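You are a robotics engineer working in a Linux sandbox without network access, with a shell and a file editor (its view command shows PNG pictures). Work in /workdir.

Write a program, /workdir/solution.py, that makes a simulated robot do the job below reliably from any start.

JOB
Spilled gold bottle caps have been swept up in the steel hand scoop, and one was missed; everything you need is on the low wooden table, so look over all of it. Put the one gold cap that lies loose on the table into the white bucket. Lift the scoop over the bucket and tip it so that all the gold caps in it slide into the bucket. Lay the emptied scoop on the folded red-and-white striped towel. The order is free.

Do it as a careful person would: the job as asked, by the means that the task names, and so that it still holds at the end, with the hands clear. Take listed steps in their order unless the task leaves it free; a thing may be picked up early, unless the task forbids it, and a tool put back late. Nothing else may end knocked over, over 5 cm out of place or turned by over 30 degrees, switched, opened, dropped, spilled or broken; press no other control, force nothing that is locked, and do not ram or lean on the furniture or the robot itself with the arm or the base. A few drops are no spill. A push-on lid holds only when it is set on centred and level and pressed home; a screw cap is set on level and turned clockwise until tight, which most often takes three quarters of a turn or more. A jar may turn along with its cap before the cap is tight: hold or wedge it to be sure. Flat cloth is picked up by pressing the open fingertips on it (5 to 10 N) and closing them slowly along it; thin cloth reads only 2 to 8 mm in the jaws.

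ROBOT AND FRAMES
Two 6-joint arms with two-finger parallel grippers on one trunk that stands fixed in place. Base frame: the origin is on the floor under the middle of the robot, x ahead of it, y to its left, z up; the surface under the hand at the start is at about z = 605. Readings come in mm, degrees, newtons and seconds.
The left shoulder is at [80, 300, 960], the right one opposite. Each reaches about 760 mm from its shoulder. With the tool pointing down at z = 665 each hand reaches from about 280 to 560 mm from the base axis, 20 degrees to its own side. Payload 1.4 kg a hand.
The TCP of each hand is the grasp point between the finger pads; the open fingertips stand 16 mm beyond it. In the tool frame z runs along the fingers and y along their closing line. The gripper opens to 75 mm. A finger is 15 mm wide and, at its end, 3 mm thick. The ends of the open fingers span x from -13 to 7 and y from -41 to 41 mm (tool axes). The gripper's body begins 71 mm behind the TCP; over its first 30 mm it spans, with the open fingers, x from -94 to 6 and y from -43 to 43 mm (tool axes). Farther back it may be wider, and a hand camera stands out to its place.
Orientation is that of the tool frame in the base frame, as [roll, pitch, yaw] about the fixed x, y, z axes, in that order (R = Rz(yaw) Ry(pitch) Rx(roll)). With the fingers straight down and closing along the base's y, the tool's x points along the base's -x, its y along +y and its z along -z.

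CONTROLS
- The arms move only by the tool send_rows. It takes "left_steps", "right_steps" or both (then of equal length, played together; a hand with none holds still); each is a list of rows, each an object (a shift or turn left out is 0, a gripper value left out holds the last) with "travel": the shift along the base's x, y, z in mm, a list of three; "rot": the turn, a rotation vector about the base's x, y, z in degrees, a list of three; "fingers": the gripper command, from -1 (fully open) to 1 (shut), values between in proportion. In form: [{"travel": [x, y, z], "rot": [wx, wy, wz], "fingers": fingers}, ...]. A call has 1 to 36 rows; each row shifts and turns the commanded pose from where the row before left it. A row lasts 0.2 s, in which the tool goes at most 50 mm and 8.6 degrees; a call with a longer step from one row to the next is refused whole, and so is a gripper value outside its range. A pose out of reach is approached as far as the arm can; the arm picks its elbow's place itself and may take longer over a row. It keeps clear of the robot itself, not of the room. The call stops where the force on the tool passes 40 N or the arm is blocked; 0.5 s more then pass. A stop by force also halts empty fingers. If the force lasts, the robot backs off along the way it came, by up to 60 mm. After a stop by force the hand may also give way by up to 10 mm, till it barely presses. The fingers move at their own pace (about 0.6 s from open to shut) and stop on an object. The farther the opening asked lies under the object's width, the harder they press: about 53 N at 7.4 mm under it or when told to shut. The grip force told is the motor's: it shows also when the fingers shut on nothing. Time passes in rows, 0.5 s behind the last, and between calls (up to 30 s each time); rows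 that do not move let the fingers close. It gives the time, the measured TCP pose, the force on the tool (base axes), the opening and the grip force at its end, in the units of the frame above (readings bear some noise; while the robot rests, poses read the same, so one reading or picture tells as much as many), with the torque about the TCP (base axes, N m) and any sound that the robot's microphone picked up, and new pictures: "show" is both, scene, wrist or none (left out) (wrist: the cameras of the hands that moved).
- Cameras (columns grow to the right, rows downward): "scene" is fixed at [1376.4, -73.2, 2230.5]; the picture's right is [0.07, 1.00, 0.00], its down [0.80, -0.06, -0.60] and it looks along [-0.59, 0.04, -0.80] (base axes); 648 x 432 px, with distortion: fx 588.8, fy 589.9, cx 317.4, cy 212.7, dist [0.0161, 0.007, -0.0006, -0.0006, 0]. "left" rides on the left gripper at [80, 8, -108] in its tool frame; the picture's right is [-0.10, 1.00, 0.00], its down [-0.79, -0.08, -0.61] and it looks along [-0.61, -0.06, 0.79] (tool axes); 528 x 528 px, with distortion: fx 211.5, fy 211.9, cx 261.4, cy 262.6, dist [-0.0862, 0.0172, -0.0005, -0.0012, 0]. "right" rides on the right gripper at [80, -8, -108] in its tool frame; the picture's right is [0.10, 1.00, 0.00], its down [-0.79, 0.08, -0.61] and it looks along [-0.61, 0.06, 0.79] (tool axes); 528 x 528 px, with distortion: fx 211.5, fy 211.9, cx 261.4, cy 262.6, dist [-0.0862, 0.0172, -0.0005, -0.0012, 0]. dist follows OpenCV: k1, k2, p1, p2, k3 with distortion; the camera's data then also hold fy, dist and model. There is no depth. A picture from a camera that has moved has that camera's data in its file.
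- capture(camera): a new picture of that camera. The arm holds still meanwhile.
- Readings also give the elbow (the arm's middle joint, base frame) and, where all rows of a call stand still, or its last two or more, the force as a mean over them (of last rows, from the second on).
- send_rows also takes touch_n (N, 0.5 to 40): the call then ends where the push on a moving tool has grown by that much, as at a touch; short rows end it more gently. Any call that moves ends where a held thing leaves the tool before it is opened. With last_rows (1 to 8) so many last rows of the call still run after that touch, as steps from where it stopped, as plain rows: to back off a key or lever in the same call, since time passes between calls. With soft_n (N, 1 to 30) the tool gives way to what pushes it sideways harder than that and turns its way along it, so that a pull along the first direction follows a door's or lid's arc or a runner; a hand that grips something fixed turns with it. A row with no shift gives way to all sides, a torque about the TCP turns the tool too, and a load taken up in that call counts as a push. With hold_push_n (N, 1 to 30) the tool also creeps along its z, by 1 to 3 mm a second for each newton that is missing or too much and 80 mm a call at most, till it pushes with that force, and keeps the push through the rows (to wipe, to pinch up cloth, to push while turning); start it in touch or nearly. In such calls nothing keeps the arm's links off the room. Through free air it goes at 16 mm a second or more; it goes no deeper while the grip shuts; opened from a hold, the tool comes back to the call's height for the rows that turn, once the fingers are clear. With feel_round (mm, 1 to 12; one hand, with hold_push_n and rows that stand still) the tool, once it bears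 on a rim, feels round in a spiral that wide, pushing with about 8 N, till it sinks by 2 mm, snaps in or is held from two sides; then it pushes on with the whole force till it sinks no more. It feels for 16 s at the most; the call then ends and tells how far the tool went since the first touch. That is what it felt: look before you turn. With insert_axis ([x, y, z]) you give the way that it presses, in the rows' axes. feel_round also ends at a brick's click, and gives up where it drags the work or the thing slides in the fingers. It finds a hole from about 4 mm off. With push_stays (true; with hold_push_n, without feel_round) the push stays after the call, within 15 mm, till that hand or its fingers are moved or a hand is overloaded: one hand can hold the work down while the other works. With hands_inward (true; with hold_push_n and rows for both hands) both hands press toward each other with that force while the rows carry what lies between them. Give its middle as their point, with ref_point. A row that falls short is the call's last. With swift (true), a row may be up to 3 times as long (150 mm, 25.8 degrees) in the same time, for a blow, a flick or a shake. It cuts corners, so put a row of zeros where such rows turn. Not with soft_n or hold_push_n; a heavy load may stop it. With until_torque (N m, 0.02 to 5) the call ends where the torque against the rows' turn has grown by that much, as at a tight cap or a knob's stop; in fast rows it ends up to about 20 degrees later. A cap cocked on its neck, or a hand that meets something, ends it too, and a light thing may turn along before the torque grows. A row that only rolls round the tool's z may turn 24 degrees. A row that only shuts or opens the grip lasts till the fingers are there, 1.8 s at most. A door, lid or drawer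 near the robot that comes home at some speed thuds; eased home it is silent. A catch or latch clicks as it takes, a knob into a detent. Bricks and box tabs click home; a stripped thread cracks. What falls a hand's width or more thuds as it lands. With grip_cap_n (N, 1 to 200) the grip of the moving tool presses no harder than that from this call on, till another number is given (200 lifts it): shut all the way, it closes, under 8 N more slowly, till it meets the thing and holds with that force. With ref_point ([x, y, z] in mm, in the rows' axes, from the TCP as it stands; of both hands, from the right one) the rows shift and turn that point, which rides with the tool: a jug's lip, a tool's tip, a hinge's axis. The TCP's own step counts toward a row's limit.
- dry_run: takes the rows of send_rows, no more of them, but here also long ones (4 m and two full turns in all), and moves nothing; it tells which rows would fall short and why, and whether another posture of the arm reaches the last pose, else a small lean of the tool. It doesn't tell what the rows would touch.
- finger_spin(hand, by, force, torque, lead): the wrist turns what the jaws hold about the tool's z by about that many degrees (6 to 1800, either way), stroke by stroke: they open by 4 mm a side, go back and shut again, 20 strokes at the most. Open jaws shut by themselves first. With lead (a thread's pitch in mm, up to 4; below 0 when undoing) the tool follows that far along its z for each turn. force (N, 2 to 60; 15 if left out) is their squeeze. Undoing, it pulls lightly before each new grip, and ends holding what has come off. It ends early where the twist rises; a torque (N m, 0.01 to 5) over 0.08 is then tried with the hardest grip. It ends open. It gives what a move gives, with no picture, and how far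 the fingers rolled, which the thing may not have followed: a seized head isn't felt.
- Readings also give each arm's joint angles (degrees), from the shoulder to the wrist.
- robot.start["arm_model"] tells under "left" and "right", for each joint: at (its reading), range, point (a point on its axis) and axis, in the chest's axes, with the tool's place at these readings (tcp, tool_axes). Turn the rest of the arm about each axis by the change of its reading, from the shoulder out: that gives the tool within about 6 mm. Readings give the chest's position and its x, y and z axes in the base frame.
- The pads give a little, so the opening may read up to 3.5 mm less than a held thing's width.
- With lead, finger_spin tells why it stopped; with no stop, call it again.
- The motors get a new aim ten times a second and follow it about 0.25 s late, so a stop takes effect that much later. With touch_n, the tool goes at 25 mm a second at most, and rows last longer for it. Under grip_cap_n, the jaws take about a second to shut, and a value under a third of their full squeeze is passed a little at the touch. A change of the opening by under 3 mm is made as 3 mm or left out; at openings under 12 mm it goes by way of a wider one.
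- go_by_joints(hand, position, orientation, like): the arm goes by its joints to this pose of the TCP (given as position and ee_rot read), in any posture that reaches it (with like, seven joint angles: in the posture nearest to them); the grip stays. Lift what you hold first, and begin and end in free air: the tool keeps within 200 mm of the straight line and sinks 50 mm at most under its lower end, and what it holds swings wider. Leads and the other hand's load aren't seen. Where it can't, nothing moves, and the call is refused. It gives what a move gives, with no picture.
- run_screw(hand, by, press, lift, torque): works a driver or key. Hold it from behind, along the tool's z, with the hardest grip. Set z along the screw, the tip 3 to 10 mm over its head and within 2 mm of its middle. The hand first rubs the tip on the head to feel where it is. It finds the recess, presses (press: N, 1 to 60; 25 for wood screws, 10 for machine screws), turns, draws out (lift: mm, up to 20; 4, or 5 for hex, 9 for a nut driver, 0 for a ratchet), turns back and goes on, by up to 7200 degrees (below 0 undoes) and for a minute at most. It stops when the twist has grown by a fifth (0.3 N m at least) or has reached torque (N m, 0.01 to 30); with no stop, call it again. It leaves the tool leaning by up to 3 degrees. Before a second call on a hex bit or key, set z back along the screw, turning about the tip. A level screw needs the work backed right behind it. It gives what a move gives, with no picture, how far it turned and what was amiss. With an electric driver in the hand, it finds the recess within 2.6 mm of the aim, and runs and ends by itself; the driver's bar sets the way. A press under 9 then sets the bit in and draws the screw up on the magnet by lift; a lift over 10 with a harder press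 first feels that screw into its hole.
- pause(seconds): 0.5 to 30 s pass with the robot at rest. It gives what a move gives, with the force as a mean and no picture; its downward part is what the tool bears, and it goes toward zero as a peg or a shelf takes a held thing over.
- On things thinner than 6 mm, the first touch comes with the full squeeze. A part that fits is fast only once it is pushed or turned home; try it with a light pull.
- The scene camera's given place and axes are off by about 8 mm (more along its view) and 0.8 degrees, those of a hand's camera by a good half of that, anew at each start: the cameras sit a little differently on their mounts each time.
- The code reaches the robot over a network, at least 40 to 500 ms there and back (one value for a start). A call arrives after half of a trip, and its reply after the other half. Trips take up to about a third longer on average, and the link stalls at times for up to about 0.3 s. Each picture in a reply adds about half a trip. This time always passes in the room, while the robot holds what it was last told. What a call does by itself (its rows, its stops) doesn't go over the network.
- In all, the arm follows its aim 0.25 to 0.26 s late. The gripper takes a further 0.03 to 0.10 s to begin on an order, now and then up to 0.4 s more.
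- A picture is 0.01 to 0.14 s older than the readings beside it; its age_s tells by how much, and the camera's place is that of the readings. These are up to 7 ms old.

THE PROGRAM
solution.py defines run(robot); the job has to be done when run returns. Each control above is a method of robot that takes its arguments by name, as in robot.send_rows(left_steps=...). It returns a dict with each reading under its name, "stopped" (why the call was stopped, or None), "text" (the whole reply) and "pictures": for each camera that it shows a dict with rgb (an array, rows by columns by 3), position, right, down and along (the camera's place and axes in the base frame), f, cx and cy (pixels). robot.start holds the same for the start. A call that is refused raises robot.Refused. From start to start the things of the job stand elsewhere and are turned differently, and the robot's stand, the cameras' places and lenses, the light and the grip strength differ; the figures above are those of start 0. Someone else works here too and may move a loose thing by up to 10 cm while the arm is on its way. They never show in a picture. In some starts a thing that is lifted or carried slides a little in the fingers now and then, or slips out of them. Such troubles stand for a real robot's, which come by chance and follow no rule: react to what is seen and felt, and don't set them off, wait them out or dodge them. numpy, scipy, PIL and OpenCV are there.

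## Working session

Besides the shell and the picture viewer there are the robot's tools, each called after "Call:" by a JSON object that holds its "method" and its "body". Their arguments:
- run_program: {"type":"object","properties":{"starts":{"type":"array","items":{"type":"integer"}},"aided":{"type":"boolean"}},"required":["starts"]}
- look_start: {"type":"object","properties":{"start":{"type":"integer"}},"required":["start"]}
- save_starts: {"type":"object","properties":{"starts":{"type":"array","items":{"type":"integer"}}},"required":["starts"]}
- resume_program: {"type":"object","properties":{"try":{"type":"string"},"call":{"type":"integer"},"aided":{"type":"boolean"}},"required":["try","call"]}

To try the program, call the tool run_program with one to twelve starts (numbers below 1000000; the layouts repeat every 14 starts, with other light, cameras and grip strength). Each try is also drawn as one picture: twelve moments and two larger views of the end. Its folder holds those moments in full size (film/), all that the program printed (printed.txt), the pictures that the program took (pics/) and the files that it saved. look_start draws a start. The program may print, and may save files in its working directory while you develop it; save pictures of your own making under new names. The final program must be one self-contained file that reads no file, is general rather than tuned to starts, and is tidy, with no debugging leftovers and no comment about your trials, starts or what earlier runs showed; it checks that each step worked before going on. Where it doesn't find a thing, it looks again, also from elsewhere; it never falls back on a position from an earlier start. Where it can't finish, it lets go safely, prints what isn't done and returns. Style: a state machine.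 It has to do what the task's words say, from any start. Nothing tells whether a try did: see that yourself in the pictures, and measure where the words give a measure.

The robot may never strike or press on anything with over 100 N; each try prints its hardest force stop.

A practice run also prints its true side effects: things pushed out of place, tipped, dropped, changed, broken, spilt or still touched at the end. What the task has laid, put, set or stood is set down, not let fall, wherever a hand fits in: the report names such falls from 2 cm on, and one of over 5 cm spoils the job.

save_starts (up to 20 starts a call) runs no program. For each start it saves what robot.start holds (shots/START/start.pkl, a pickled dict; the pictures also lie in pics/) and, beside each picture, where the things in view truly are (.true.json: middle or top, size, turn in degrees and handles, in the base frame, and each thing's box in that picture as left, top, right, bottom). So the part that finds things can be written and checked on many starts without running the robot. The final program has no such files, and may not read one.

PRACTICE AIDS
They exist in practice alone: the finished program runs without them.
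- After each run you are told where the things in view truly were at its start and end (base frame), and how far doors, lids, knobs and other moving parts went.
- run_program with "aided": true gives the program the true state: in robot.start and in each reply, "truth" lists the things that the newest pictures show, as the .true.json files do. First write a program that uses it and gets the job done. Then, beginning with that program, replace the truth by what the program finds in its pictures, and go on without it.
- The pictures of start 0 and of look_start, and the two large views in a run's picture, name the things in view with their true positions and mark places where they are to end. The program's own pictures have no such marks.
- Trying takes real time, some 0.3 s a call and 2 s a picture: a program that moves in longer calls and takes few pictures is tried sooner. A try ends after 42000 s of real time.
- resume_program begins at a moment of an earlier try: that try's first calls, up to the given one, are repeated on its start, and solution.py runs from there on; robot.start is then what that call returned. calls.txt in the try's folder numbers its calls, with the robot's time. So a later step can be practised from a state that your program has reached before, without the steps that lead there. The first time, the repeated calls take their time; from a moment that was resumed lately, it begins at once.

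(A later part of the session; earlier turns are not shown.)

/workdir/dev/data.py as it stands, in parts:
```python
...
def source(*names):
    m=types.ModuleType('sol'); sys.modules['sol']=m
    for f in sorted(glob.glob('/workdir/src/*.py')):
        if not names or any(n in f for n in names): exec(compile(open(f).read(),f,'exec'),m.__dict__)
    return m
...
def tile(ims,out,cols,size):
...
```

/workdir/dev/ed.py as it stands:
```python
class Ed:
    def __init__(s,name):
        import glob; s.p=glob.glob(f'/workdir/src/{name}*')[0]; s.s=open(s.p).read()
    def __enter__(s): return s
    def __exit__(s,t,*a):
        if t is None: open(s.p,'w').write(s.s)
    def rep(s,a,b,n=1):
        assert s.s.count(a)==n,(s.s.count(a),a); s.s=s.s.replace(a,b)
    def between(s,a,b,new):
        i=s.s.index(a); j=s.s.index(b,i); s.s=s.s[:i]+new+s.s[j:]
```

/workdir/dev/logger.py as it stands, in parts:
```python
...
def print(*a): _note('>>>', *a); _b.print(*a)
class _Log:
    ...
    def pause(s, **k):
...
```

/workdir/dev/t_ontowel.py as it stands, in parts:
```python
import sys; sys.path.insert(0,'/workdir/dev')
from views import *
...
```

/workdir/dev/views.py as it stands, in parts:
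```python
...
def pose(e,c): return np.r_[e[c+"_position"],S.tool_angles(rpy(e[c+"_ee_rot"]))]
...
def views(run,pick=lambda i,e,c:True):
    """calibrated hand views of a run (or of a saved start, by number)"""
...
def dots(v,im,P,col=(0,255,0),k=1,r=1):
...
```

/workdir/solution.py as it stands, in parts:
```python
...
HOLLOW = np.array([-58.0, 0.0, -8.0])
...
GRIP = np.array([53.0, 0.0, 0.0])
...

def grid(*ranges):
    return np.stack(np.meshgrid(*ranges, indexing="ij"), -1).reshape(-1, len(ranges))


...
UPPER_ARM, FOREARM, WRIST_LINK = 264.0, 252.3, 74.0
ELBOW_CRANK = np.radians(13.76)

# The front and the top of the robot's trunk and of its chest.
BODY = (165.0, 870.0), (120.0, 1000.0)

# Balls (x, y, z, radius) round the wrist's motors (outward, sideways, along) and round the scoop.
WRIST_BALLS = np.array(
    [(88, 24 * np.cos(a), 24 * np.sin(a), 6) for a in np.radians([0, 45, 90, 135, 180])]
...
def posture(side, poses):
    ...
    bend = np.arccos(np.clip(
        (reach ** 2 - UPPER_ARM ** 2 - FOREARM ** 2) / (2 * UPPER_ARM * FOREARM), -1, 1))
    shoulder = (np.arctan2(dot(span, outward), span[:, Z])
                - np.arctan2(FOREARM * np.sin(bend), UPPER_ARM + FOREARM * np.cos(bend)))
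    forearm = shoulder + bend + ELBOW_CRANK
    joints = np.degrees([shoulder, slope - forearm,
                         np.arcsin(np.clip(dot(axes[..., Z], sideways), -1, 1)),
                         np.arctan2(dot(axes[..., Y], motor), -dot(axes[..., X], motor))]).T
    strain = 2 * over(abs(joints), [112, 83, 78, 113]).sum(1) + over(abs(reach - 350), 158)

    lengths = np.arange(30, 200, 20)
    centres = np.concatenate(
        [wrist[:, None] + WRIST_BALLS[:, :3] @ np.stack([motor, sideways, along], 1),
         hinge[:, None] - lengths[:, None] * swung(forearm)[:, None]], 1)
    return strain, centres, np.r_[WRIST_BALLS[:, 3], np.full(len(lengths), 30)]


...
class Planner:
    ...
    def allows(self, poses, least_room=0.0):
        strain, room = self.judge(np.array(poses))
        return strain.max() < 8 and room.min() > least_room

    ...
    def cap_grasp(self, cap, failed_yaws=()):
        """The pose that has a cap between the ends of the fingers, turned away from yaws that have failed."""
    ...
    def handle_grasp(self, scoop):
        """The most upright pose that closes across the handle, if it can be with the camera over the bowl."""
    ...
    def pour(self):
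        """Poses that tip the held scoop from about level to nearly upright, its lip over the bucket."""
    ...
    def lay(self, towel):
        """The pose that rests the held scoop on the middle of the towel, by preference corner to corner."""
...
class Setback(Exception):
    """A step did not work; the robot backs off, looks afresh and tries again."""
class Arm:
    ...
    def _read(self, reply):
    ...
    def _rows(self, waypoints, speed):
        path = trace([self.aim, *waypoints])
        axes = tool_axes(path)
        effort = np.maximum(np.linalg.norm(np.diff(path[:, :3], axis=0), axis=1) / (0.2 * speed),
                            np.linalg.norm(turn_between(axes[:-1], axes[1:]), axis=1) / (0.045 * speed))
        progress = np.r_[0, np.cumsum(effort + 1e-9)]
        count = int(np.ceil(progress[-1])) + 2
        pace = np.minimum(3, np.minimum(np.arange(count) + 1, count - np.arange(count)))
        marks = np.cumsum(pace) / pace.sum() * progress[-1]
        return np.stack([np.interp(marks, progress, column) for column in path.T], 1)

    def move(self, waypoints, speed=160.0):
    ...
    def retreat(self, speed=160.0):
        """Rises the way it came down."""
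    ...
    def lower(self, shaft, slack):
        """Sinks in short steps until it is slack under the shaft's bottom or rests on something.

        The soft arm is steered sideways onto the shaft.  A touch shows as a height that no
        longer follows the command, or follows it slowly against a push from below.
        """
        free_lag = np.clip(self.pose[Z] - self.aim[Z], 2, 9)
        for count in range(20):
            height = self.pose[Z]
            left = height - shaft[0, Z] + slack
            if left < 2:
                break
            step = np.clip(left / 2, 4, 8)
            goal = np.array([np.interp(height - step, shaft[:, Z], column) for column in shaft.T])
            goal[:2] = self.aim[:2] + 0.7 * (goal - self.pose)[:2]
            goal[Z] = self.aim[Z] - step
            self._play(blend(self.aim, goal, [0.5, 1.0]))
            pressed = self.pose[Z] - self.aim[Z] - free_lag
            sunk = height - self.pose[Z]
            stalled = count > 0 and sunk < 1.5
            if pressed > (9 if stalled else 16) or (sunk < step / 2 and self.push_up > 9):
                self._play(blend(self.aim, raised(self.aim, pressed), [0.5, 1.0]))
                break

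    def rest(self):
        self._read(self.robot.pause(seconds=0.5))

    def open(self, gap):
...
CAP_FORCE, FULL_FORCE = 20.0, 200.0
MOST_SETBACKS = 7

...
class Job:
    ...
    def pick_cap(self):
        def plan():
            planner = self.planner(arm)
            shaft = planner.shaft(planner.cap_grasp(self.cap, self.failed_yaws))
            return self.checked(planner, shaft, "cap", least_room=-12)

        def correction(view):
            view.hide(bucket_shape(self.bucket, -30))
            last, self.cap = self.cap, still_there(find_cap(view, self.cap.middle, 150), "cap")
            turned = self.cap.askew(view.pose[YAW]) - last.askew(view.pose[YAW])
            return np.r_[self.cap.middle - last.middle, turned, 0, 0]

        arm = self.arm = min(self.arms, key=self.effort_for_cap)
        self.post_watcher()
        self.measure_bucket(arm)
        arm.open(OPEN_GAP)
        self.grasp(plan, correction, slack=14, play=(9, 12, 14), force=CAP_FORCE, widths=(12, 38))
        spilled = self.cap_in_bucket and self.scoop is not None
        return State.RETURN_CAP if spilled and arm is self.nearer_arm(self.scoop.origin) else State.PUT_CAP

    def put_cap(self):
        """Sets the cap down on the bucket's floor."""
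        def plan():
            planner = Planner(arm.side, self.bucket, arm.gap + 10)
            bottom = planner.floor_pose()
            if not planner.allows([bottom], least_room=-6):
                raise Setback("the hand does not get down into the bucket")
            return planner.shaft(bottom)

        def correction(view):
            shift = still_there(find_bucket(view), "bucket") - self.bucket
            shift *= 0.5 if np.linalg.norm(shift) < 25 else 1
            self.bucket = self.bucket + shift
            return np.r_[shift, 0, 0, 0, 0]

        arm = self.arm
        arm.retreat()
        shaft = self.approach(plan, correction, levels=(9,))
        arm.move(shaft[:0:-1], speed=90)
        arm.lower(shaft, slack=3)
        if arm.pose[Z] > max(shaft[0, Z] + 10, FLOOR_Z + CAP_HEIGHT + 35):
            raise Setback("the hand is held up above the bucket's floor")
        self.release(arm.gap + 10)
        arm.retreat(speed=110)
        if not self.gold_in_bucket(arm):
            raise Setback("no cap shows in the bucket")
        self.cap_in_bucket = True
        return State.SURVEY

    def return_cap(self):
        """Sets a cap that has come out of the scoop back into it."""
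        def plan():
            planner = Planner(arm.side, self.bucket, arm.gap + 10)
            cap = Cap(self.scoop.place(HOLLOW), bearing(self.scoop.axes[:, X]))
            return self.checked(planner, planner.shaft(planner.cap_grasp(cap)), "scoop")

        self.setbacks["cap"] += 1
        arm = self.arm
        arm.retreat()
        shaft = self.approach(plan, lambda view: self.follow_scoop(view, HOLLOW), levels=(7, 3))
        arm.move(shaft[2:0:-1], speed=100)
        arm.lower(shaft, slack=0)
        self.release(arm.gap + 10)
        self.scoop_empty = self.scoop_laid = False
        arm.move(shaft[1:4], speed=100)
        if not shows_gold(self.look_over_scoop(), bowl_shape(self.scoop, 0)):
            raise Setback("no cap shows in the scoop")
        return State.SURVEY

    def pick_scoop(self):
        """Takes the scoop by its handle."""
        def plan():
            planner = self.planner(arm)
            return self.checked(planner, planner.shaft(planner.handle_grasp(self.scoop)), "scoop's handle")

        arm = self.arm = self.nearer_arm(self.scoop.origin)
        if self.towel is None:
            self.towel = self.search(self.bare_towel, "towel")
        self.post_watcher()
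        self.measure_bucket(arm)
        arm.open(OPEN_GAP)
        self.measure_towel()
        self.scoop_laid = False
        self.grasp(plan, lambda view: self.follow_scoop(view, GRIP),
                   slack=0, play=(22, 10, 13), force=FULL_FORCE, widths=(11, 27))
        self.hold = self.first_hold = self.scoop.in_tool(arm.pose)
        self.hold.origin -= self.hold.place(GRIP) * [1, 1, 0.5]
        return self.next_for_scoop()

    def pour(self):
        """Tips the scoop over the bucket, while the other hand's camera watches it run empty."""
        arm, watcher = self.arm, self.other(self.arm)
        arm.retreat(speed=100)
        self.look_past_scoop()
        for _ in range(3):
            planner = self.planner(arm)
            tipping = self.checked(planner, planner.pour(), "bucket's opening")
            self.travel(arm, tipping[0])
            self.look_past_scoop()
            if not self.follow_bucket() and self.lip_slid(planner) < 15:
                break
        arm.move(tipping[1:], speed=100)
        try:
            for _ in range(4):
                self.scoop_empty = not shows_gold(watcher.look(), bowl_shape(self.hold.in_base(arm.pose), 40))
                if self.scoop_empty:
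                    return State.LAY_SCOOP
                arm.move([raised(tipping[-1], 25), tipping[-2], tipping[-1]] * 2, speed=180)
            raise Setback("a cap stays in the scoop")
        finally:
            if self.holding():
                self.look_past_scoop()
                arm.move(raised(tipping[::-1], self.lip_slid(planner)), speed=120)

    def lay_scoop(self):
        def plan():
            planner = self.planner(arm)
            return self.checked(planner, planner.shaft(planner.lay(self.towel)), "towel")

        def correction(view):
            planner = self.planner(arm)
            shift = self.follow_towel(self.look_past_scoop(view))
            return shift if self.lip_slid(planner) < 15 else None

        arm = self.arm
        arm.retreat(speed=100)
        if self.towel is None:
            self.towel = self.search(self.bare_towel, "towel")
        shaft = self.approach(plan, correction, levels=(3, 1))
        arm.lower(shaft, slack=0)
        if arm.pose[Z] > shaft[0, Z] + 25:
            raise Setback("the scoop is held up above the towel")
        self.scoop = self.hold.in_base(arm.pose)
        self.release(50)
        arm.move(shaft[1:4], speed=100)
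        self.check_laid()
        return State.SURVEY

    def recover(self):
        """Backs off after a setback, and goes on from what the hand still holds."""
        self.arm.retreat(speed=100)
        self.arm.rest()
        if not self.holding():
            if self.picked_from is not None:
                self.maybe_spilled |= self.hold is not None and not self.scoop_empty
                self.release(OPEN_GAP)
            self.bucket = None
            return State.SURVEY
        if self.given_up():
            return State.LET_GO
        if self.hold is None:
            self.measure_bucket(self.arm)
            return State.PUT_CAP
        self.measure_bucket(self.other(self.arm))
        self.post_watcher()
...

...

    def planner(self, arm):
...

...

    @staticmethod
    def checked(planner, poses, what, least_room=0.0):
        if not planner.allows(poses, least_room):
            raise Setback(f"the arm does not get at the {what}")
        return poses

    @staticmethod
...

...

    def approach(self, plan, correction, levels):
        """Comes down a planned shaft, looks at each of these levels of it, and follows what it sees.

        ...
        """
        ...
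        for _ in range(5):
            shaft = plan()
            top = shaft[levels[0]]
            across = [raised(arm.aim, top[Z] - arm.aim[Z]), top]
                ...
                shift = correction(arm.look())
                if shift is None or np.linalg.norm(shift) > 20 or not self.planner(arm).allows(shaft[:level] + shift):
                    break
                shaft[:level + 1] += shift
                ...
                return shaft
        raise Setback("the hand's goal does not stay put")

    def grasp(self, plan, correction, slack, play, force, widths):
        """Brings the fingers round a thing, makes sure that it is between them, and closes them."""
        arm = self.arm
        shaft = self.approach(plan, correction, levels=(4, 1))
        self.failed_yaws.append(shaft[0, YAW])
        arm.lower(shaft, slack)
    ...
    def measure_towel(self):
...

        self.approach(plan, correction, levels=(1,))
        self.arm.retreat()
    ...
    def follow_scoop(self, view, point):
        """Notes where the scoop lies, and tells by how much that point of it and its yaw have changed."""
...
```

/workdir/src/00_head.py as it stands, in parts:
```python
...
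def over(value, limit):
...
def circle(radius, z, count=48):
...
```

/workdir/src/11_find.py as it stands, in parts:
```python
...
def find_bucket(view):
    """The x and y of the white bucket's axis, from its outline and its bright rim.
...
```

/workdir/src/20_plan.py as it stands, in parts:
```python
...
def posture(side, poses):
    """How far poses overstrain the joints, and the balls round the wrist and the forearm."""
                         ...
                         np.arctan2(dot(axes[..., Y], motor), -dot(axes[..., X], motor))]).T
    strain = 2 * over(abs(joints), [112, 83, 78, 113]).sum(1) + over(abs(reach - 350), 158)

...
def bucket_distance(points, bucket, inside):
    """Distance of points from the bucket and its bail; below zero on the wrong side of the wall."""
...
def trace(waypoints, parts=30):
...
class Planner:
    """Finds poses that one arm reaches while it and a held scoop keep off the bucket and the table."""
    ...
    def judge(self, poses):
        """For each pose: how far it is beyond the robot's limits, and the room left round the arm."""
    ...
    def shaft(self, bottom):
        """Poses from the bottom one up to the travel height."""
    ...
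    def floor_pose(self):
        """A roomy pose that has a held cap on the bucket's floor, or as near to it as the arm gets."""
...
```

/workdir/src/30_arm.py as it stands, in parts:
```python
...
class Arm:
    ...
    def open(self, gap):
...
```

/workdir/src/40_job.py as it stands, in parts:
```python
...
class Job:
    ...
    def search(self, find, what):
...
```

```bash
cd /workdir && cat > /tmp/f.py <<'E'
import sys,numpy as np,re; sys.path.insert(0,'/workdir/dev')
import types,glob
np.set_printoptions(precision=0,suppress=True,linewidth=200)
src=''.join(open(f).read() for f in sorted(glob.glob('/workdir/src/*.py')))
for name,rep in (('158','over(abs(reach - 350), 158)'),('154','2 * over(abs(reach - 350), 154)'),('150','2 * over(abs(reach - 350), 150)')):
    S=types.ModuleType('sol'); sys.modules['sol']=S; exec(src.replace('over(abs(reach - 350), 158)',rep),S.__dict__)
    for b in (560,-45),(600,-50),(610,-42),(620,-35),(635,-30):
        P=S.Planner(-1,np.array(b,float),42); p=P.floor_pose(); st,room=P.judge(p[None]); sh=P.shaft(p); r=P.judge(S.trace(sh,3))[1]
        _,c,rad=S.posture(-1,p[None]); d=S.bucket_distance(c,np.array(b),True)[0]-rad
        print(name,b,p,'strain %.1f room %.1f'%(st[0],room[0]),'shaft room %.1f'%r.min(),'ball',d.argmin(),'%.1f'%d.min())
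E
python /tmp/f.py; for r in 013_start66 014_start80 015_start94 019_start80 020_start94 021_start108; do grep -A3 "put_cap>approach$" runs/$r/trace.txt | grep find_bucket | head -1; done
```

```text
158 (560, -45) [576. -48. 631. 144.  -6.  -7.] strain 0.0 room 12.0 shaft room 12.0 ball 14 12.0
158 (600, -50) [607. -54. 643. 141.  -1. -15.] strain 0.0 room 4.6 shaft room 4.6 ball 13 4.6
158 (610, -42) [615. -42. 652. 141.   1. -19.] strain 0.0 room 3.0 shaft room 3.0 ball 12 3.0
158 (620, -35) [626. -30. 664. 141.   2. -24.] strain 0.0 room 3.0 shaft room 3.0 ball 9 3.0
158 (635, -30) [618. -24. 660. 120.  15. -25.] strain 0.0 room -10.8 shaft room -10.8 ball 11 -10.8
154 (560, -45) [577. -47. 631. 144.  -7.  -8.] strain 0.0 room 12.0 shaft room 12.0 ball 14 12.0
154 (600, -50) [605. -54. 641. 140.  -1. -16.] strain 0.0 room 3.0 shaft room 3.0 ball 12 3.0
154 (610, -42) [616. -44. 655. 141.  -0. -20.] strain 0.0 room 3.0 shaft room 3.0 ball 12 3.0
154 (620, -35) [623. -33. 665. 140.   3. -24.] strain 0.0 room 0.6 shaft room 0.6 ball 11 0.6
154 (635, -30) [610. -24. 657. 115.  18. -23.] strain 0.0 room -15.3 shaft room -15.3 ball 11 -15.3
150 (560, -45) [579. -46. 632. 144.  -7. -10.] strain 0.0 room 12.0 shaft room 12.0 ball 14 12.0
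150 (600, -50) [605. -52. 645. 140.  -0. -18.] strain 0.0 room 3.0 shaft room 3.0 ball 12 3.0
150 (610, -42) [617. -45. 658. 141.  -2. -21.] strain 0.0 room 3.0 shaft room 3.0 ball 12 3.0
150 (620, -35) [616. -33. 662. 134.   7. -25.] strain 0.0 room -3.6 shaft room -3.6 ball 11 -3.6
150 (635, -30) [606. -23. 656. 110.  21. -23.] strain 0.0 room -19.1 shaft room -19.1 ball 11 -19.1
      find_bucket [ 634.7 -107.7]
      find_bucket [613.9 -33.5]
      find_bucket [609.5 -38.4]
      find_bucket [614.1 -33.9]
      find_bucket [610.1 -39.6]
      find_bucket [609.5 -37.7]
```

```bash
cd /workdir && cat > /tmp/b.py <<'E'
import glob,re,numpy as np,collections
np.set_printoptions(precision=0,suppress=True,linewidth=200)
D=collections.defaultdict(list)
for d in sorted(glob.glob('/workdir/runs/0*')):
    if int(d.split('/')[-1][:3])<14: continue
    try: L=open(d+'/trace.txt').read().split('\n')
    except Exception: continue
    T=None;tag=''
    for l in L:
        m=re.search(r"'bucket': \(\[([-\d.]+), ([-\d.]+)",l)
        if m: T=np.array([float(m[1]),float(m[2])])
        if l.startswith('#'): tag=l
        m=re.match(r"\s+find_bucket \[\s*([-\d.]+)\s+([-\d.]+)",l)
        if m and T is not None and 'capture right' in tag:
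            k='meas' if 'pick_cap>measure_bucket' in tag else 'corr' if tag.endswith('put_cap>approach') else None
            if k:
                v=T-[60,-300]; r=np.linalg.norm(v); u=v/r; e=np.array([float(m[1]),float(m[2])])-T
                D[k,int(r//25*25)].append([e@u,e@[-u[1],u[0]]])
for k in sorted(D): a=np.array(D[k]); print(k,len(a),'mean',a.mean(0),'sd',a.std(0),'min',a.min(0),'max',a.max(0))
E
python /tmp/b.py; python dev/sum.py 015 016 017 018 019 020 022 | grep -E "bucket\[ *-?[2-9]\.|bucket\[ *-?[0-9]\. +-?[2-9]\.\]" | cut -c1-48
```

```text
('corr', 400) 1 mean [ 7. -4.] sd [0. 0.] min [ 7. -4.] max [ 7. -4.]
('corr', 425) 1 mean [ 5. -4.] sd [0. 0.] min [ 5. -4.] max [ 5. -4.]
('corr', 475) 11 mean [-2. -3.] sd [5. 1.] min [-7. -4.] max [ 7. -2.]
('corr', 500) 17 mean [ 0. -3.] sd [5. 5.] min [-6. -8.] max [11.  7.]
('corr', 525) 12 mean [ 4. -0.] sd [3. 3.] min [ 1. -5.] max [12.  5.]
('corr', 550) 17 mean [5. 1.] sd [5. 4.] min [-2. -5.] max [12.  8.]
('corr', 575) 6 mean [17.  8.] sd [3. 2.] min [13.  5.] max [21. 10.]
('meas', 475) 13 mean [-6.  0.] sd [4. 2.] min [-10.  -3.] max [-1.  3.]
('meas', 500) 27 mean [-6. -1.] sd [4. 4.] min [-10.  -7.] max [ 5. 10.]
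('meas', 525) 13 mean [-4.  2.] sd [2. 4.] min [-6. -2.] max [-0. 11.]
('meas', 550) 19 mean [-3.  2.] sd [6. 2.] min [-9. -3.] max [15.  5.]
('meas', 575) 6 mean [18.  3.] sd [3. 1.] min [13.  1.] max [21.  5.]
015_start87 L3 t244 n143 bucket[2. 0.] towel[0. 
015_start94 L10 t312 n184 bucket[-2. -2.] towel[
019_start80 L10 t175 n107 bucket[-4. -2.] towel[
019_start99 L1 t181 n109 bucket[-8.  2.] towel[0
019_start104 L6 t176 n106 bucket[-1.  2.] towel[
020_start85 L1 t615 n380 bucket[-4.  2.] towel[0
020_start90 L6 t272 n147 bucket[-1.  2.] towel[0
020_start92 L8 t250 n148 bucket[-2.  2.] towel[0
020_start94 L10 t442 n263 bucket[-1. -2.] towel[
022_start127 L1 t269 n157 bucket[-3.  3.] towel[
022_start129 L3 t187 n112 bucket[2. 0.] towel[0.
022_start134 L8 t206 n118 bucket[-3.  2.] towel[
```

```bash
cd /workdir && cat dev/views.py
```

```text
import sys,os; sys.path.insert(0,'/workdir/dev')
from data import *
from common import rpy
S=source('00_','10_','11_','20_')
def pose(e,c): return np.r_[e[c+"_position"],S.tool_angles(rpy(e[c+"_ee_rot"]))]
CAL={}
def calib(key,e,c,p):
    if (key,c) not in CAL:
        v=S.View(p,pose(e,c),e[c+'_finger_gap']); CAL[key,c]=S.colour_cast(v),S.mount_error(v)
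    return CAL[key,c]
def views(run,pick=lambda i,e,c:True):
    """calibrated hand views of a run (or of a saved start, by number)"""
    if isinstance(run,int):
        st,T=start(run); L=[(st,c,st['pictures'][c],T) for c in('scene','right','left')]
    else: L=list(shots(run))
    for e,c,p,T in L[:3]:
        if c!='scene': calib(run,e,c,p)
    for i,(e,c,p,T) in enumerate(L):
        if c!='scene' and pick(i,e,c):
            v=S.View(p,pose(e,c),e[c+'_finger_gap'],*CAL[run,c]); v.rgb=p['rgb']; v.T=T; v.label=f'{str(run).replace("_start","s")}/{i}'; v.name=c; v.e=e
            yield v
def dots(v,im,P,col=(0,255,0),k=1,r=1):
    for u in (v.project(np.atleast_2d(P))+.5)*k-.5: cv2.circle(im,tuple(int(x) for x in u.round()),r,col,-1)
R7=[f'007_start{s}' for s in range(20,32)]
```

```bash
cd /workdir && cat > /tmp/v.py <<'E'
import sys; sys.path.insert(0,'/workdir/dev')
from views import *
ims=[]; bo=S.best_of; last={}
def spy(*a,**k): last['p']=bo(*a,**k); return last['p']
S.best_of=spy
for run in '022_start136','021_start108','022_start126','022_start138','022_start132':
    n=0
    for v in views(run,lambda i,e,c:c=='right' and (e['tag'].endswith('pick_cap>measure_bucket') or e['tag'].endswith('put_cap>approach'))):
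        S.find_bucket(v); p=last['p']; T=np.array(v.T['bucket']['centre'][:2]); print(v.label,v.pose.round(),(p-[*T,0]).round())
        im=v.rgb.copy(); dots(v,im,p+S.circle(S.RIM_RADIUS,S.RIM_Z),(255,0,0)); dots(v,im,p+S.circle(S.FLOOR_RADIUS,S.FLOOR_Z),(0,160,0)); ims.append((v.label,im)); n+=1
        if n==2: break
tile([ims[i] for i in (0,1,4,5)],'/tmp/o.png',2,500)
E
python /tmp/v.py
```

```text
022s136/7 [ 518. -100.  951.   23.   18.    0.] [10.  8. 18.]
022s136/14 [628. -49. 941. 142. -10. -26.] [15. 17. 11.]
021s108/9 [ 521. -107.  951.   22.   18.    0.] [18. 10. 23.]
021s108/18 [641. -48. 941. 142. -11. -29.] [ 9. 12. 17.]
022s126/7 [511. -83. 953.  25.  19.  -0.] [-4.  4.  9.]
022s126/14 [567. -73. 940. 144. -18.  -5.] [4. 5. 9.]
022s138/7 [510. -80. 956.  26.  19.   0.] [11. 10. 11.]
022s138/14 [581. -63. 941. 144. -16. -11.] [11. 16.  4.]
022s132/7 [448. -81. 951.  29.  18.   0.] [-6. -7. -3.]
022s132/14 [534. -90. 937. 146. -24.  -3.] [ 2. -4.  3.]
```

View /tmp/o.png

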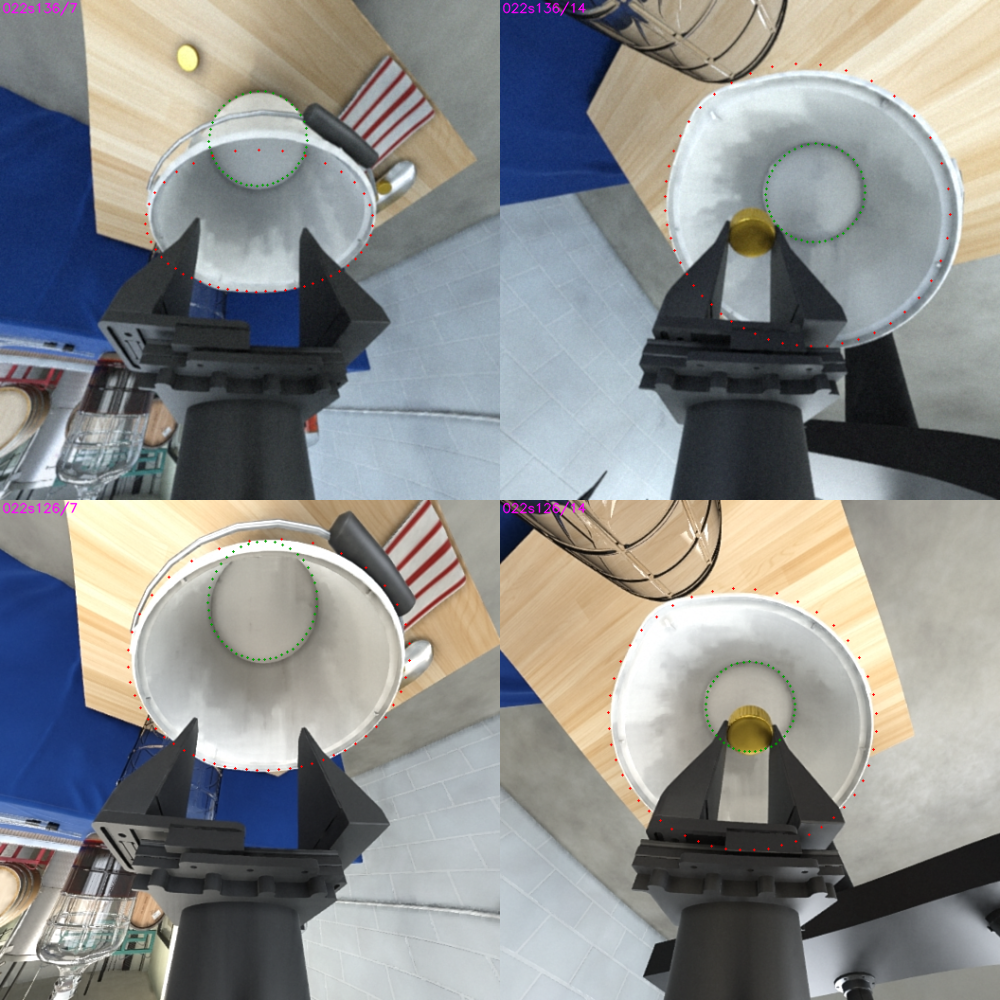

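```bash
cd /workdir && cp -r src /tmp/src_022 && cat > /tmp/e.py <<'E'
import sys; sys.path.insert(0,'/workdir/dev')
from ed import Ed
with Ed('20') as e:
    e.rep("strain = 2 * over(abs(joints), [112, 83, 78, 113]).sum(1) + over(abs(reach - 350), 158)",
          "strain = 2 * (over(abs(joints), JOINT_LIMITS).sum(1) + abs(reach - np.clip(reach, *REACH_LIMITS)))")
    e.rep("ELBOW_CRANK = np.radians(13.76)\n", """ELBOW_CRANK = np.radians(13.76)

# Limits of the shoulder, of the wrist's three joints, and of the reach, short of a straight elbow.
JOINT_LIMITS = 112.0, 83.0, 78.0, 113.0
REACH_LIMITS = 192.0, 503.0
MOST_STRAIN = 8.0
""")
    e.rep("strain.max() < 8 and", "strain.max() < MOST_STRAIN and")
with Ed('30') as e:
    e.rep("""            goal = np.array([np.interp(height - step, shaft[:, Z], column) for column in shaft.T])
            goal[:2] = self.aim[:2] + 0.7 * (goal - self.pose)[:2]
            goal[Z] = self.aim[Z] - step
""", """            here, goal = interpolated([height, height - step], shaft[:, Z], shaft)
            goal[Z] = self.aim[Z] - step
            steered = goal + (self.aim - (here + self.pose) / 2) * [1, 1, 0, 0, 0, 0]
            if posture(self.side, steered[None])[0] < MOST_STRAIN:
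                goal = steered
""")
    e.rep("""        marks = np.cumsum(pace) / pace.sum() * progress[-1]
        return np.stack([np.interp(marks, progress, column) for column in path.T], 1)
""", """        return interpolated(np.cumsum(pace) / pace.sum() * progress[-1], progress, path)
""")
    e.rep("""    def rest(self):
        self._read(self.robot.pause(seconds=0.5))
""", """    def settle(self):
        \"\"\"Lets the arm come to rest, and goes on from there if a stop has left it far off its aim.\"\"\"
        self._read(self.robot.pause(seconds=1.5))
        self.aim = np.clip(self.aim, self.pose - 10, self.pose + 10)
""")
with Ed('00') as e:
    e.rep("def grid(*ranges):", """def interpolated(wanted, marks, rows):
    return np.stack([np.interp(wanted, marks, column) for column in rows.T], 1)


def grid(*ranges):""")
with Ed('40') as e:
    e.rep("MOST_SETBACKS = 7","MOST_SETBACKS = 10")
    e.rep("""        self.arm.retreat(speed=100)
        self.arm.rest()
""","""        self.arm.retreat(speed=100)
        self.arm.settle()
""")
    e.rep("""            shaft = planner.shaft(planner.cap_grasp(self.cap, self.failed_yaws))
            return self.checked(planner, shaft, "cap", least_room=-12)
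""","""            return planner.shaft(planner.cap_grasp(self.cap, self.failed_yaws))
""")
    e.rep("""        self.grasp(plan, correction, slack=14, play=(9, 12, 14), force=CAP_FORCE, widths=(12, 38))
""","""        shaft = self.approach("cap", plan, correction, levels=(4, 1), least_room=-12)
        self.grasp(shaft, correction, slack=14, play=(9, 12, 14), force=CAP_FORCE, widths=(12, 38))
""")
    e.rep("""            bottom = planner.floor_pose()
            if not planner.allows([bottom], least_room=-6):
                raise Setback("the hand does not get down into the bucket")
            return planner.shaft(bottom)
""","""            return planner.shaft(planner.floor_pose())
""")
    e.rep("self.approach(plan, correction, levels=(9,))", """self.approach("bucket's floor", plan, correction, levels=(9,), least_room=-12)""")
    e.rep("""self.checked(planner, planner.shaft(planner.cap_grasp(cap)), "scoop")""","planner.shaft(planner.cap_grasp(cap))")
    e.rep("self.approach(plan, lambda view: self.follow_scoop(view, HOLLOW), levels=(7, 3))",'self.approach("scoop", plan, lambda view: self.follow_scoop(view, HOLLOW), levels=(7, 3))')
    e.rep("""            return self.checked(planner, planner.shaft(planner.handle_grasp(self.scoop)), "scoop's handle")
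""","""            return planner.shaft(planner.handle_grasp(self.scoop))

        def correction(view):
            return self.follow_scoop(view, GRIP)
""")
    e.rep("""        self.grasp(plan, lambda view: self.follow_scoop(view, GRIP),
                   slack=0, play=(22, 10, 13), force=FULL_FORCE, widths=(11, 27))
""","""        shaft = self.approach("scoop's handle", plan, correction, levels=(4, 1))
        self.grasp(shaft, correction, slack=0, play=(22, 10, 13), force=FULL_FORCE, widths=(11, 27))
""")
    e.rep("""self.checked(planner, planner.pour(), "bucket's opening")""","""self.reachable("bucket's opening", planner.pour())""")
    e.rep("""self.checked(planner, planner.shaft(planner.lay(self.towel)), "towel")""","planner.shaft(planner.lay(self.towel))")
    e.rep("self.approach(plan, correction, levels=(3, 1))",'self.approach("towel", plan, correction, levels=(3, 1))')
    e.rep("self.approach(plan, correction, levels=(1,))",'self.approach("towel", plan, correction, levels=(1,))')
    e.rep("""    @staticmethod
    def checked(planner, poses, what, least_room=0.0):
        if not planner.allows(poses, least_room):
""","""    def reachable(self, what, poses, least_room=0.0):
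        if not self.planner(self.arm).allows(poses, least_room):
""")
    e.rep("def approach(self, plan, correction, levels):","def approach(self, what, plan, correction, levels, least_room=0.0):")
    e.rep("            shaft = plan()\n","            shaft = self.reachable(what, plan(), least_room)\n")
    e.rep("""                if shift is None or np.linalg.norm(shift) > 20 or not self.planner(arm).allows(shaft[:level] + shift):
""","""                small = shift is not None and np.linalg.norm(shift) <= 20
                if not (small and self.planner(arm).allows(shaft[:level] + shift, least_room)):
""")
    e.rep("""raise Setback("the hand's goal does not stay put")""","""raise Setback(f"the hand does not get lined up with the {what}")""")
    e.rep("def grasp(self, plan, correction,","def grasp(self, shaft, correction,")
    e.rep("        shaft = self.approach(plan, correction, levels=(4, 1))\n","")
E
python /tmp/e.py && dev/build dev/logger.py && python -m pyflakes solution.py 2>/dev/null | head; cat dev/t_pour.py | head -30
```

```text
1390 solution.py
import sys; sys.path.insert(0,'/workdir/dev')
from views import *
from multiprocessing import Pool
def one(a):
    b0,sh=map(np.array,a); b=(b0+sh).astype(float); sc=S.Frame(np.array([b0[0]-50+26,b0[1]+310,630.]),np.eye(3))
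    P=S.Planner(1,b,62); g=P.handle_grasp(sc); s0,r0=P.judge(P.shaft(g))
    m=P.shaft(P.cap_grasp(S.Cap(np.array([b0[0]-160,b0[1]+170,745.]),50))); s3,r3=P.judge(m); P=S.Planner(1,b,21,sc.in_tool(g).moved(np.array([0,0,0,float(sys.argv[1]),0,0]))); t=P.pour(); st,rm=P.judge(t)
    lips=np.array([P.hold.in_base(p).place(S.LIP) for p in t])
    l=P.lay(np.array([b0[0]-160,b0[1]+170,0.])); s2,r2=P.judge(P.shaft(l))
    return f'{a} grasp{g[4:].round()} {s0.max():.0f}/{r0.min():.0f} pour {st.max():.0f}/{rm.min():.0f} lip{S.apart(lips,b)[[0,2,5]].round()} {t[0,3:].round()} {t[-1,3:].round()} lay{l[3:].round()} {s2.max():.0f}/{r2.min():.0f} look{m[1,3:].round()} {s3.max():.0f}/{r3.min():.0f}'
if __name__=='__main__':
    with Pool(2) as p: print('\n'.join(p.map(one,[(b,s) for b in((500,0),(550,-100),(600,-50)) for s in((0,0),(0,-100),(80,-60),(-70,-70),(60,80))])))
```

```bash
cd /workdir && python dev/t_pour.py 0 | cut -c1-190; python dev/t_pour.py 20 | tail -5 | cut -c1-190
```

```text
((500, 0), (0, 0)) grasp[5. 0.] 0/59 pour 0/55 lip[18. 13.  6.] [ 71.   0. -17.] [26. 89. -5.] lay[45.  5.  0.] 0/38 look[51. -0. -1.] 0/32
((500, 0), (0, -100)) grasp[5. 0.] 0/59 pour 0/50 lip[23. 18. 10.] [ 73.   0. -25.] [ 20.  89. -13.] lay[45.  5. -0.] 0/75 look[50.  0.  0.] 0/103
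((500, 0), (80, -60)) grasp[5. 0.] 0/59 pour 0/49 lip[34. 27. 17.] [ 76.   0. -30.] [ 28.  89. -15.] lay[45.  5.  0.] 0/75 look[50.  0.  0.] 0/107
((500, 0), (-70, -70)) grasp[5. 0.] 0/59 pour 0/54 lip[19. 14.  7.] [ 57.   0. -14.] [15. 89. -6.] lay[45.  5.  0.] 0/47 look[50.  0.  0.] 0/49
((500, 0), (60, 80)) grasp[ 5. -0.] 0/35 pour 0/54 lip[20. 15.  8.] [ 88.   0. -18.] [38. 89. -7.] lay[78.  5. -0.] 0/39 look[-131.   -0.    0.] 0/35
((550, -100), (0, 0)) grasp[13.  0.] 0/59 pour 0/36 lip[32. 27. 20.] [ 64.   8. -31.] [ 25.  97. -14.] lay[68. 13.  0.] 0/35 look[51. -0. -1.] 0/32
((550, -100), (0, -100)) grasp[13.  0.] 0/59 pour 0/30 lip[52. 41. 26.] [ 58.   8. -40.] [ 19.  97. -21.] lay[45. 13.  0.] 0/75 look[50.  0.  0.] 0/103
((550, -100), (80, -60)) grasp[13.  0.] 0/59 pour 0/29 lip[48. 43. 36.] [ 73.   8. -45.] [ 20.  97. -25.] lay[45. 13.  0.] 0/75 look[50.  0.  0.] 0/101
((550, -100), (-70, -70)) grasp[13.  0.] 0/59 pour 0/40 lip[39. 28. 12.] [ 48.   8. -32.] [ 16.  97. -11.] lay[45. 13.  0.] 0/47 look[50. -0. -0.] 0/49
((550, -100), (60, 80)) grasp[13.  0.] 0/35 pour 0/38 lip[36. 25.  8.] [ 72.   8. -32.] [ 34.  97. -14.] lay[88. 13. -6.] 0/35 look[-131.   -0.    0.] 0/35
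((600, -50), (0, 0)) grasp[24. -0.] 0/57 pour 0/34 lip[47. 32.  9.] [ 62.  19. -34.] [ 18. 108.  -8.] lay[77. 24. -3.] 0/35 look[51. -0. -1.] 0/32
((600, -50), (0, -100)) grasp[24. -0.] 0/57 pour 0/30 lip[55. 39. 19.] [ 51.  22. -43.] [ 20. 108. -17.] lay[45. 24. -0.] 0/73 look[50. -0.  0.] 0/103
((600, -50), (80, -60)) grasp[24. -0.] 0/57 pour 0/21 lip[48. 42. 34.] [ 63.  26. -52.] [ 22. 108. -19.] lay[45. 24.  0.] 0/73 look[50. -0.  0.] 0/106
((600, -50), (-70, -70)) grasp[24. -0.] 0/57 pour 0/37 lip[45. 28.  3.] [ 50.  19. -32.] [  9. 108.  -6.] lay[45. 24. -0.] 0/47 look[50.  0. -0.] 0/49
((600, -50), (60, 80)) grasp[24.  0.] 0/35 pour 0/37 lip[55. 34.  4.] [ 65.  19. -37.] [ 34. 108.  -9.] lay[ 87.  24. -12.] 0/40 look[-131.   -0.    0.] 0/35
((600, -50), (0, 0)) grasp[24. -0.] 0/57 pour 0/38 lip[21. 14.  4.] [ 66.  18. -36.] [ 26. 109.  -4.] lay[ 45.  24. -20.] 0/38 look[51. -0. -1.] 0/32
((600, -50), (0, -100)) grasp[24. -0.] 0/57 pour 0/30 lip[37. 28. 15.] [ 60.  17. -46.] [ 12. 110.  -9.] lay[ 45.  24. -20.] 0/65 look[50. -0.  0.] 0/103
((600, -50), (80, -60)) grasp[24. -0.] 0/57 pour 0/29 lip[52. 34. 16.] [ 76.  17. -52.] [  9. 113. -14.] lay[ 45.  24. -20.] 0/65 look[50. -0.  0.] 0/106
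((600, -50), (-70, -70)) grasp[24. -0.] 0/57 pour 0/41 lip[20. 12.  2.] [ 57.  18. -34.] [ 18. 108.  -2.] lay[ 45.  24. -20.] 0/47 look[50.  0. -0.] 0/49
((600, -50), (60, 80)) grasp[24.  0.] 0/35 pour 0/39 lip[26. 17.  5.] [ 75.  18. -38.] [ 33. 109.  -5.] lay[ 63.  24. -20.] 0/42 look[-131.   -0.    0.] 0/35
```

Call:
{"method": "run_program", "body": {"starts": [136,150,164,178,66,138], "aided": true}}

```text
start 136: the program ran to its end; ended at 216 s after 113 calls; force stops 0; side effects: none; picture: runs/023_start136/film.png
truly, at the start (base frame, mm): spare screw cap middle [523.0, -227.0, 613.0], turned -90.0 degrees; bucket middle [600.0, -50.0, 737.0], turned -90.0 degrees; flour scoop middle [550.0, 260.0, 626.0], turned 0.0 degrees; spare screw cap middle [550.0, 258.0, 622.0], turned -90.0 degrees; spare screw cap middle [514.0, 259.0, 621.0], turned -90.0 degrees; folded tea towel middle [440.0, 120.0, 613.0], turned -90.0 degrees; bucket handle middle [467.0, -50.0, 843.0], turned to 93.0 degrees (shut 93.0, open -93.0)
truly, at the end (base frame, mm): bucket middle [599.0, -52.0, 737.0], turned -90.0 degrees; flour scoop middle [448.0, 129.0, 642.0], turned 73.0 degrees; folded tea towel middle [440.0, 120.0, 613.0], turned -90.0 degrees; bucket handle middle [466.0, -50.0, 843.0], turned to 93.0 degrees (shut 93.0, open -93.0)
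truly, parts that move: bucket handle turns from 93 (shut) to -93 (open) degrees: 93 at the start, 93 to 93 on the way, 93 at the end
The job is done.

start 150: the program ran to its end; ended at 212 s after 116 calls; force stops 0; side effects: none; picture: runs/023_start150/film.png
truly, at the start (base frame, mm): spare screw cap middle [523.0, -227.0, 613.0], turned -90.0 degrees; bucket middle [600.0, -50.0, 737.0], turned -90.0 degrees; flour scoop middle [550.0, 260.0, 626.0], turned 0.0 degrees; spare screw cap middle [550.0, 258.0, 622.0], turned -90.0 degrees; spare screw cap middle [514.0, 259.0, 621.0], turned -90.0 degrees; folded tea towel middle [440.0, 120.0, 613.0], turned -90.0 degrees; bucket handle middle [467.0, -50.0, 843.0], turned to 93.0 degrees (shut 93.0, open -93.0)
truly, at the end (base frame, mm): bucket middle [600.0, -50.0, 737.0], turned -90.0 degrees; flour scoop middle [440.0, 126.0, 643.0], turned 46.0 degrees; folded tea towel middle [440.0, 120.0, 613.0], turned -90.0 degrees; bucket handle middle [467.0, -50.0, 843.0], turned to 93.0 degrees (shut 93.0, open -93.0)
truly, parts that move: bucket handle turns from 93 (shut) to -93 (open) degrees: 93 at the start, 93 to 93 on the way, 93 at the end
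The job is done.

start 164: the program ran to its end; ended at 236 s after 141 calls; force stops 0; side effects: none; picture: runs/023_start164/film.png
truly, at the start (base frame, mm): spare screw cap middle [523.0, -227.0, 613.0], turned -90.0 degrees; bucket middle [600.0, -50.0, 737.0], turned -90.0 degrees; flour scoop middle [550.0, 260.0, 626.0], turned 0.0 degrees; spare screw cap middle [550.0, 258.0, 622.0], turned -90.0 degrees; spare screw cap middle [514.0, 259.0, 621.0], turned -90.0 degrees; folded tea towel middle [440.0, 120.0, 613.0], turned -90.0 degrees; bucket handle middle [467.0, -50.0, 843.0], turned to 93.0 degrees (shut 93.0, open -93.0)
truly, at the end (base frame, mm): spare screw cap middle [525.0, -228.0, 613.0], turned -90.0 degrees; bucket middle [695.0, -40.0, 737.0], turned -88.0 degrees; flour scoop middle [441.0, 132.0, 642.0], turned 71.0 degrees; folded tea towel middle [440.0, 120.0, 613.0], turned -90.0 degrees; bucket handle middle [562.0, -45.0, 843.0], turned to 93.0 degrees (shut 93.0, open -93.0)
truly, parts that move: bucket handle turns from 93 (shut) to -93 (open) degrees: 93 at the start, 93 to 93 on the way, 93 at the end
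PUT_CAP: the arm does not get at the bucket's floor
PUT_CAP: the arm does not get at the bucket's floor
PUT_CAP: the arm does not get at the bucket's floor
PUT_CAP: the arm does not get at the bucket's floor
PUT_CAP: the arm does not get at the bucket's floor
PUT_CAP: the arm does not get at the bucket's floor
PUT_CAP: the arm does not get at the bucket's floor
PUT_CAP: the arm does not get at the bucket's floor
PUT_CAP: the arm does not get at the bucket's floor
PUT_CAP: the arm does not get at the bucket's floor
Not done: a loose cap is not in the bucket.

start 178: the program ran to its end; ended at 202 s after 114 calls; force stops 0; side effects: none; picture: runs/023_start178/film.png
truly, at the start (base frame, mm): spare screw cap middle [523.0, -227.0, 613.0], turned -90.0 degrees; bucket middle [600.0, -50.0, 737.0], turned -90.0 degrees; flour scoop middle [550.0, 260.0, 626.0], turned 0.0 degrees; spare screw cap middle [550.0, 258.0, 622.0], turned -90.0 degrees; spare screw cap middle [514.0, 259.0, 621.0], turned -90.0 degrees; folded tea towel middle [440.0, 120.0, 613.0], turned -90.0 degrees; bucket handle middle [467.0, -50.0, 843.0], turned to 93.0 degrees (shut 93.0, open -93.0)
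truly, at the end (base frame, mm): bucket middle [599.0, -51.0, 737.0], turned -90.0 degrees; flour scoop middle [443.0, 127.0, 643.0], turned 46.0 degrees; spare screw cap middle [529.0, -99.0, 625.0], turned 92.0 degrees; folded tea towel middle [440.0, 120.0, 613.0], turned -90.0 degrees; bucket handle middle [466.0, -51.0, 843.0], turned to 93.0 degrees (shut 93.0, open -93.0)
truly, parts that move: bucket handle turns from 93 (shut) to -93 (open) degrees: 93 at the start, 93 to 93 on the way, 93 at the end
The job is done.

start 66: the program ran to its end; ended at 207 s after 114 calls; force stops 0; side effects: none; picture: runs/023_start66/film.png
truly, at the start (base frame, mm): spare screw cap middle [523.0, -227.0, 613.0], turned -90.0 degrees; bucket middle [600.0, -50.0, 737.0], turned -90.0 degrees; flour scoop middle [550.0, 260.0, 626.0], turned 0.0 degrees; spare screw cap middle [550.0, 258.0, 622.0], turned -90.0 degrees; spare screw cap middle [514.0, 259.0, 621.0], turned -90.0 degrees; folded tea towel middle [440.0, 120.0, 613.0], turned -90.0 degrees; bucket handle middle [467.0, -50.0, 843.0], turned to 93.0 degrees (shut 93.0, open -93.0)
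truly, at the end (base frame, mm): bucket middle [595.0, -54.0, 737.0], turned -90.0 degrees; flour scoop middle [444.0, 132.0, 642.0], turned 71.0 degrees; folded tea towel middle [440.0, 120.0, 613.0], turned -90.0 degrees; bucket handle middle [463.0, -54.0, 843.0], turned to 93.0 degrees (shut 93.0, open -93.0)
truly, parts that move: bucket handle turns from 93 (shut) to -93 (open) degrees: 93 at the start, 93 to 93 on the way, 93 at the end
The job is done.

start 138: the program ran to its end; ended at 258 s after 125 calls; force stops 0; side effects: none; picture: runs/023_start138/film.png
truly, at the start (base frame, mm): spare screw cap middle [530.0, -283.0, 613.0], turned -80.0 degrees; bucket middle [550.0, -50.0, 737.0], turned -90.0 degrees; flour scoop middle [500.0, 260.0, 626.0], turned 0.0 degrees; spare screw cap middle [500.0, 258.0, 622.0], turned -90.0 degrees; spare screw cap middle [464.0, 259.0, 621.0], turned -90.0 degrees; folded tea towel middle [390.0, 120.0, 613.0], turned -90.0 degrees; bucket handle middle [417.0, -50.0, 843.0], turned to 93.0 degrees (shut 93.0, open -93.0)
truly, at the end (base frame, mm): bucket middle [550.0, -50.0, 737.0], turned -90.0 degrees; flour scoop middle [387.0, 129.0, 643.0], turned 60.0 degrees; folded tea towel middle [390.0, 120.0, 613.0], turned -90.0 degrees; bucket handle middle [417.0, -50.0, 843.0], turned to 93.0 degrees (shut 93.0, open -93.0)
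truly, parts that move: bucket handle turns from 93 (shut) to -93 (open) degrees: 93 at the start, 93 to 93 on the way, 93 at the end
The job is done.
```

```bash
cd /workdir && python dev/sum.py 023 | cut -c1-130; grep -l "moved bucket" runs/*/printed.txt; python dev/sum.py 01 02 2>/dev/null | grep -E "bucket\[[^]]*[0-9]{2}\." | sed -E 's/ t[0-9]+ n[0-9]+//; s/ towel.*//' | tr '\n' ';'; ls runs/023_start164; W=150 dev/ctx 023_start164 "PUT_CAP" 34 0 1 | head -20
```

```text
023_start66 L10 t206 n114 bucket[-5. -4.] towel[0. 0.] scoop-towel[ 4. 12. 29.] tilt2 in3 rel657. short0 
023_start136 L10 t214 n113 bucket[-1. -2.] towel[0. 0.] scoop-towel[ 8.  9. 29.] tilt1 in3 rel659.1 short0 
023_start138 L12 t256 n125 bucket[0. 0.] towel[0. 0.] scoop-towel[-3.  9. 30.] tilt21 in3 rel635.8 short0 
023_start150 L10 t211 n116 bucket[0. 0.] towel[0. 0.] scoop-towel[ 0.  6. 30.] tilt21 in3 rel665.3 short0 
023_start164 L10 t236 n141 bucket[95. 10.] towel[0. 0.] scoop-towel[ 1. 12. 29.] tilt2 in2 rel- short0 PUT_CAP: the arm does not g
023_start178 L10 t201 n114 bucket[-1. -1.] towel[0. 0.] scoop-towel[ 3.  7. 30.] tilt21 in3 rel662.5 short0 
runs/013_start65/printed.txt
010_start34 L6 bucket[-21. -49.];012_start38 L10 bucket[ 24. -68.];012_start39 L11 bucket[-12.   6.];012_start40 L12 bucket[-20.   9.];012_start41 L13 bucket[84. -9.];012_start47 L5 bucket[28. 36.];013_start58 L2 bucket[ 59. -79.];013_start61 L5 bucket[47.  1.];013_start64 L8 bucket[-10.   3.];013_start65 L9 bucket[ 30. -42.];013_start66 L10 bucket[ 17. -70.];014_start41 L13 bucket[ 54. -16.];014_start72 L2 bucket[-39. -35.];014_start73 L3 bucket[-83.  38.];022_start128 L2 bucket[-75. -55.];022_start131 L5 bucket[-32. -42.];023_start164 L10 bucket[95. 10.];calls.txt
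film
film.png
log.pkl
pics
printed.txt
solution.py
trace.txt
 bucket [687.7 -42.6]
#12 t19.1 r pc>open n2 [519.6 -99.5 955.9 23.1 18.7 0.1] F[-6.8 -2.3 -2.7] g61.9/0.2 
#13 t23.2 r pc>approach>travel n15 [ 535.5 -240.4 938.8 -64.7 2.6 5.1] F[0.3 -0.7 0.3] g61.9/0.1 
 mount_error [-2.3 -1.6 3.9]
 bucket [690.9 -51.6]
#15 t27.8 r pc>approach>travel n13 [ 532.1 -249 939.3 7 11.1 -0.8] F[-8.5 -1.9 -2.6] g61.9/0.1 
 mount_error [-2.7 -1.7 4.7]
 bucket [690.9 -51.6]
#17 t30.8 r pc>approach n8 [ 570.3 -236.1 785.1 7.2 10.5 1.4] F[10.6 0.5 5.6] g61.9/0.4 
 truth {bucket: ([695 -40 737] -88 0)}
 bucket [691.2 -41.3]
#19 right pic11 pc>approach
 mount_error [-11.8 1.3 1.3]
 cap Cap(middle=([ 537.5 -224.2 613 ]) axis=None)
#20 t34.1 r pc>approach n5 [ 537.2 -226.6 764.6 -10.5 2.5 0.6] F[0.6 -0.4 1.3] g61.9/0 
 bucket [695.6 -40.8]
#22 right pic13 pc>approach
 cap Cap(middle=([ 535.4 -224.5 613 ]) axis=None)
#23 t37.3 r pc>approach n8 [ 534.7 -225 661.5 -10.7 2.3 0.3] F[-7 -0.9 3.8] g61.9/0.1 
#24 right pic14 pc>approach
```

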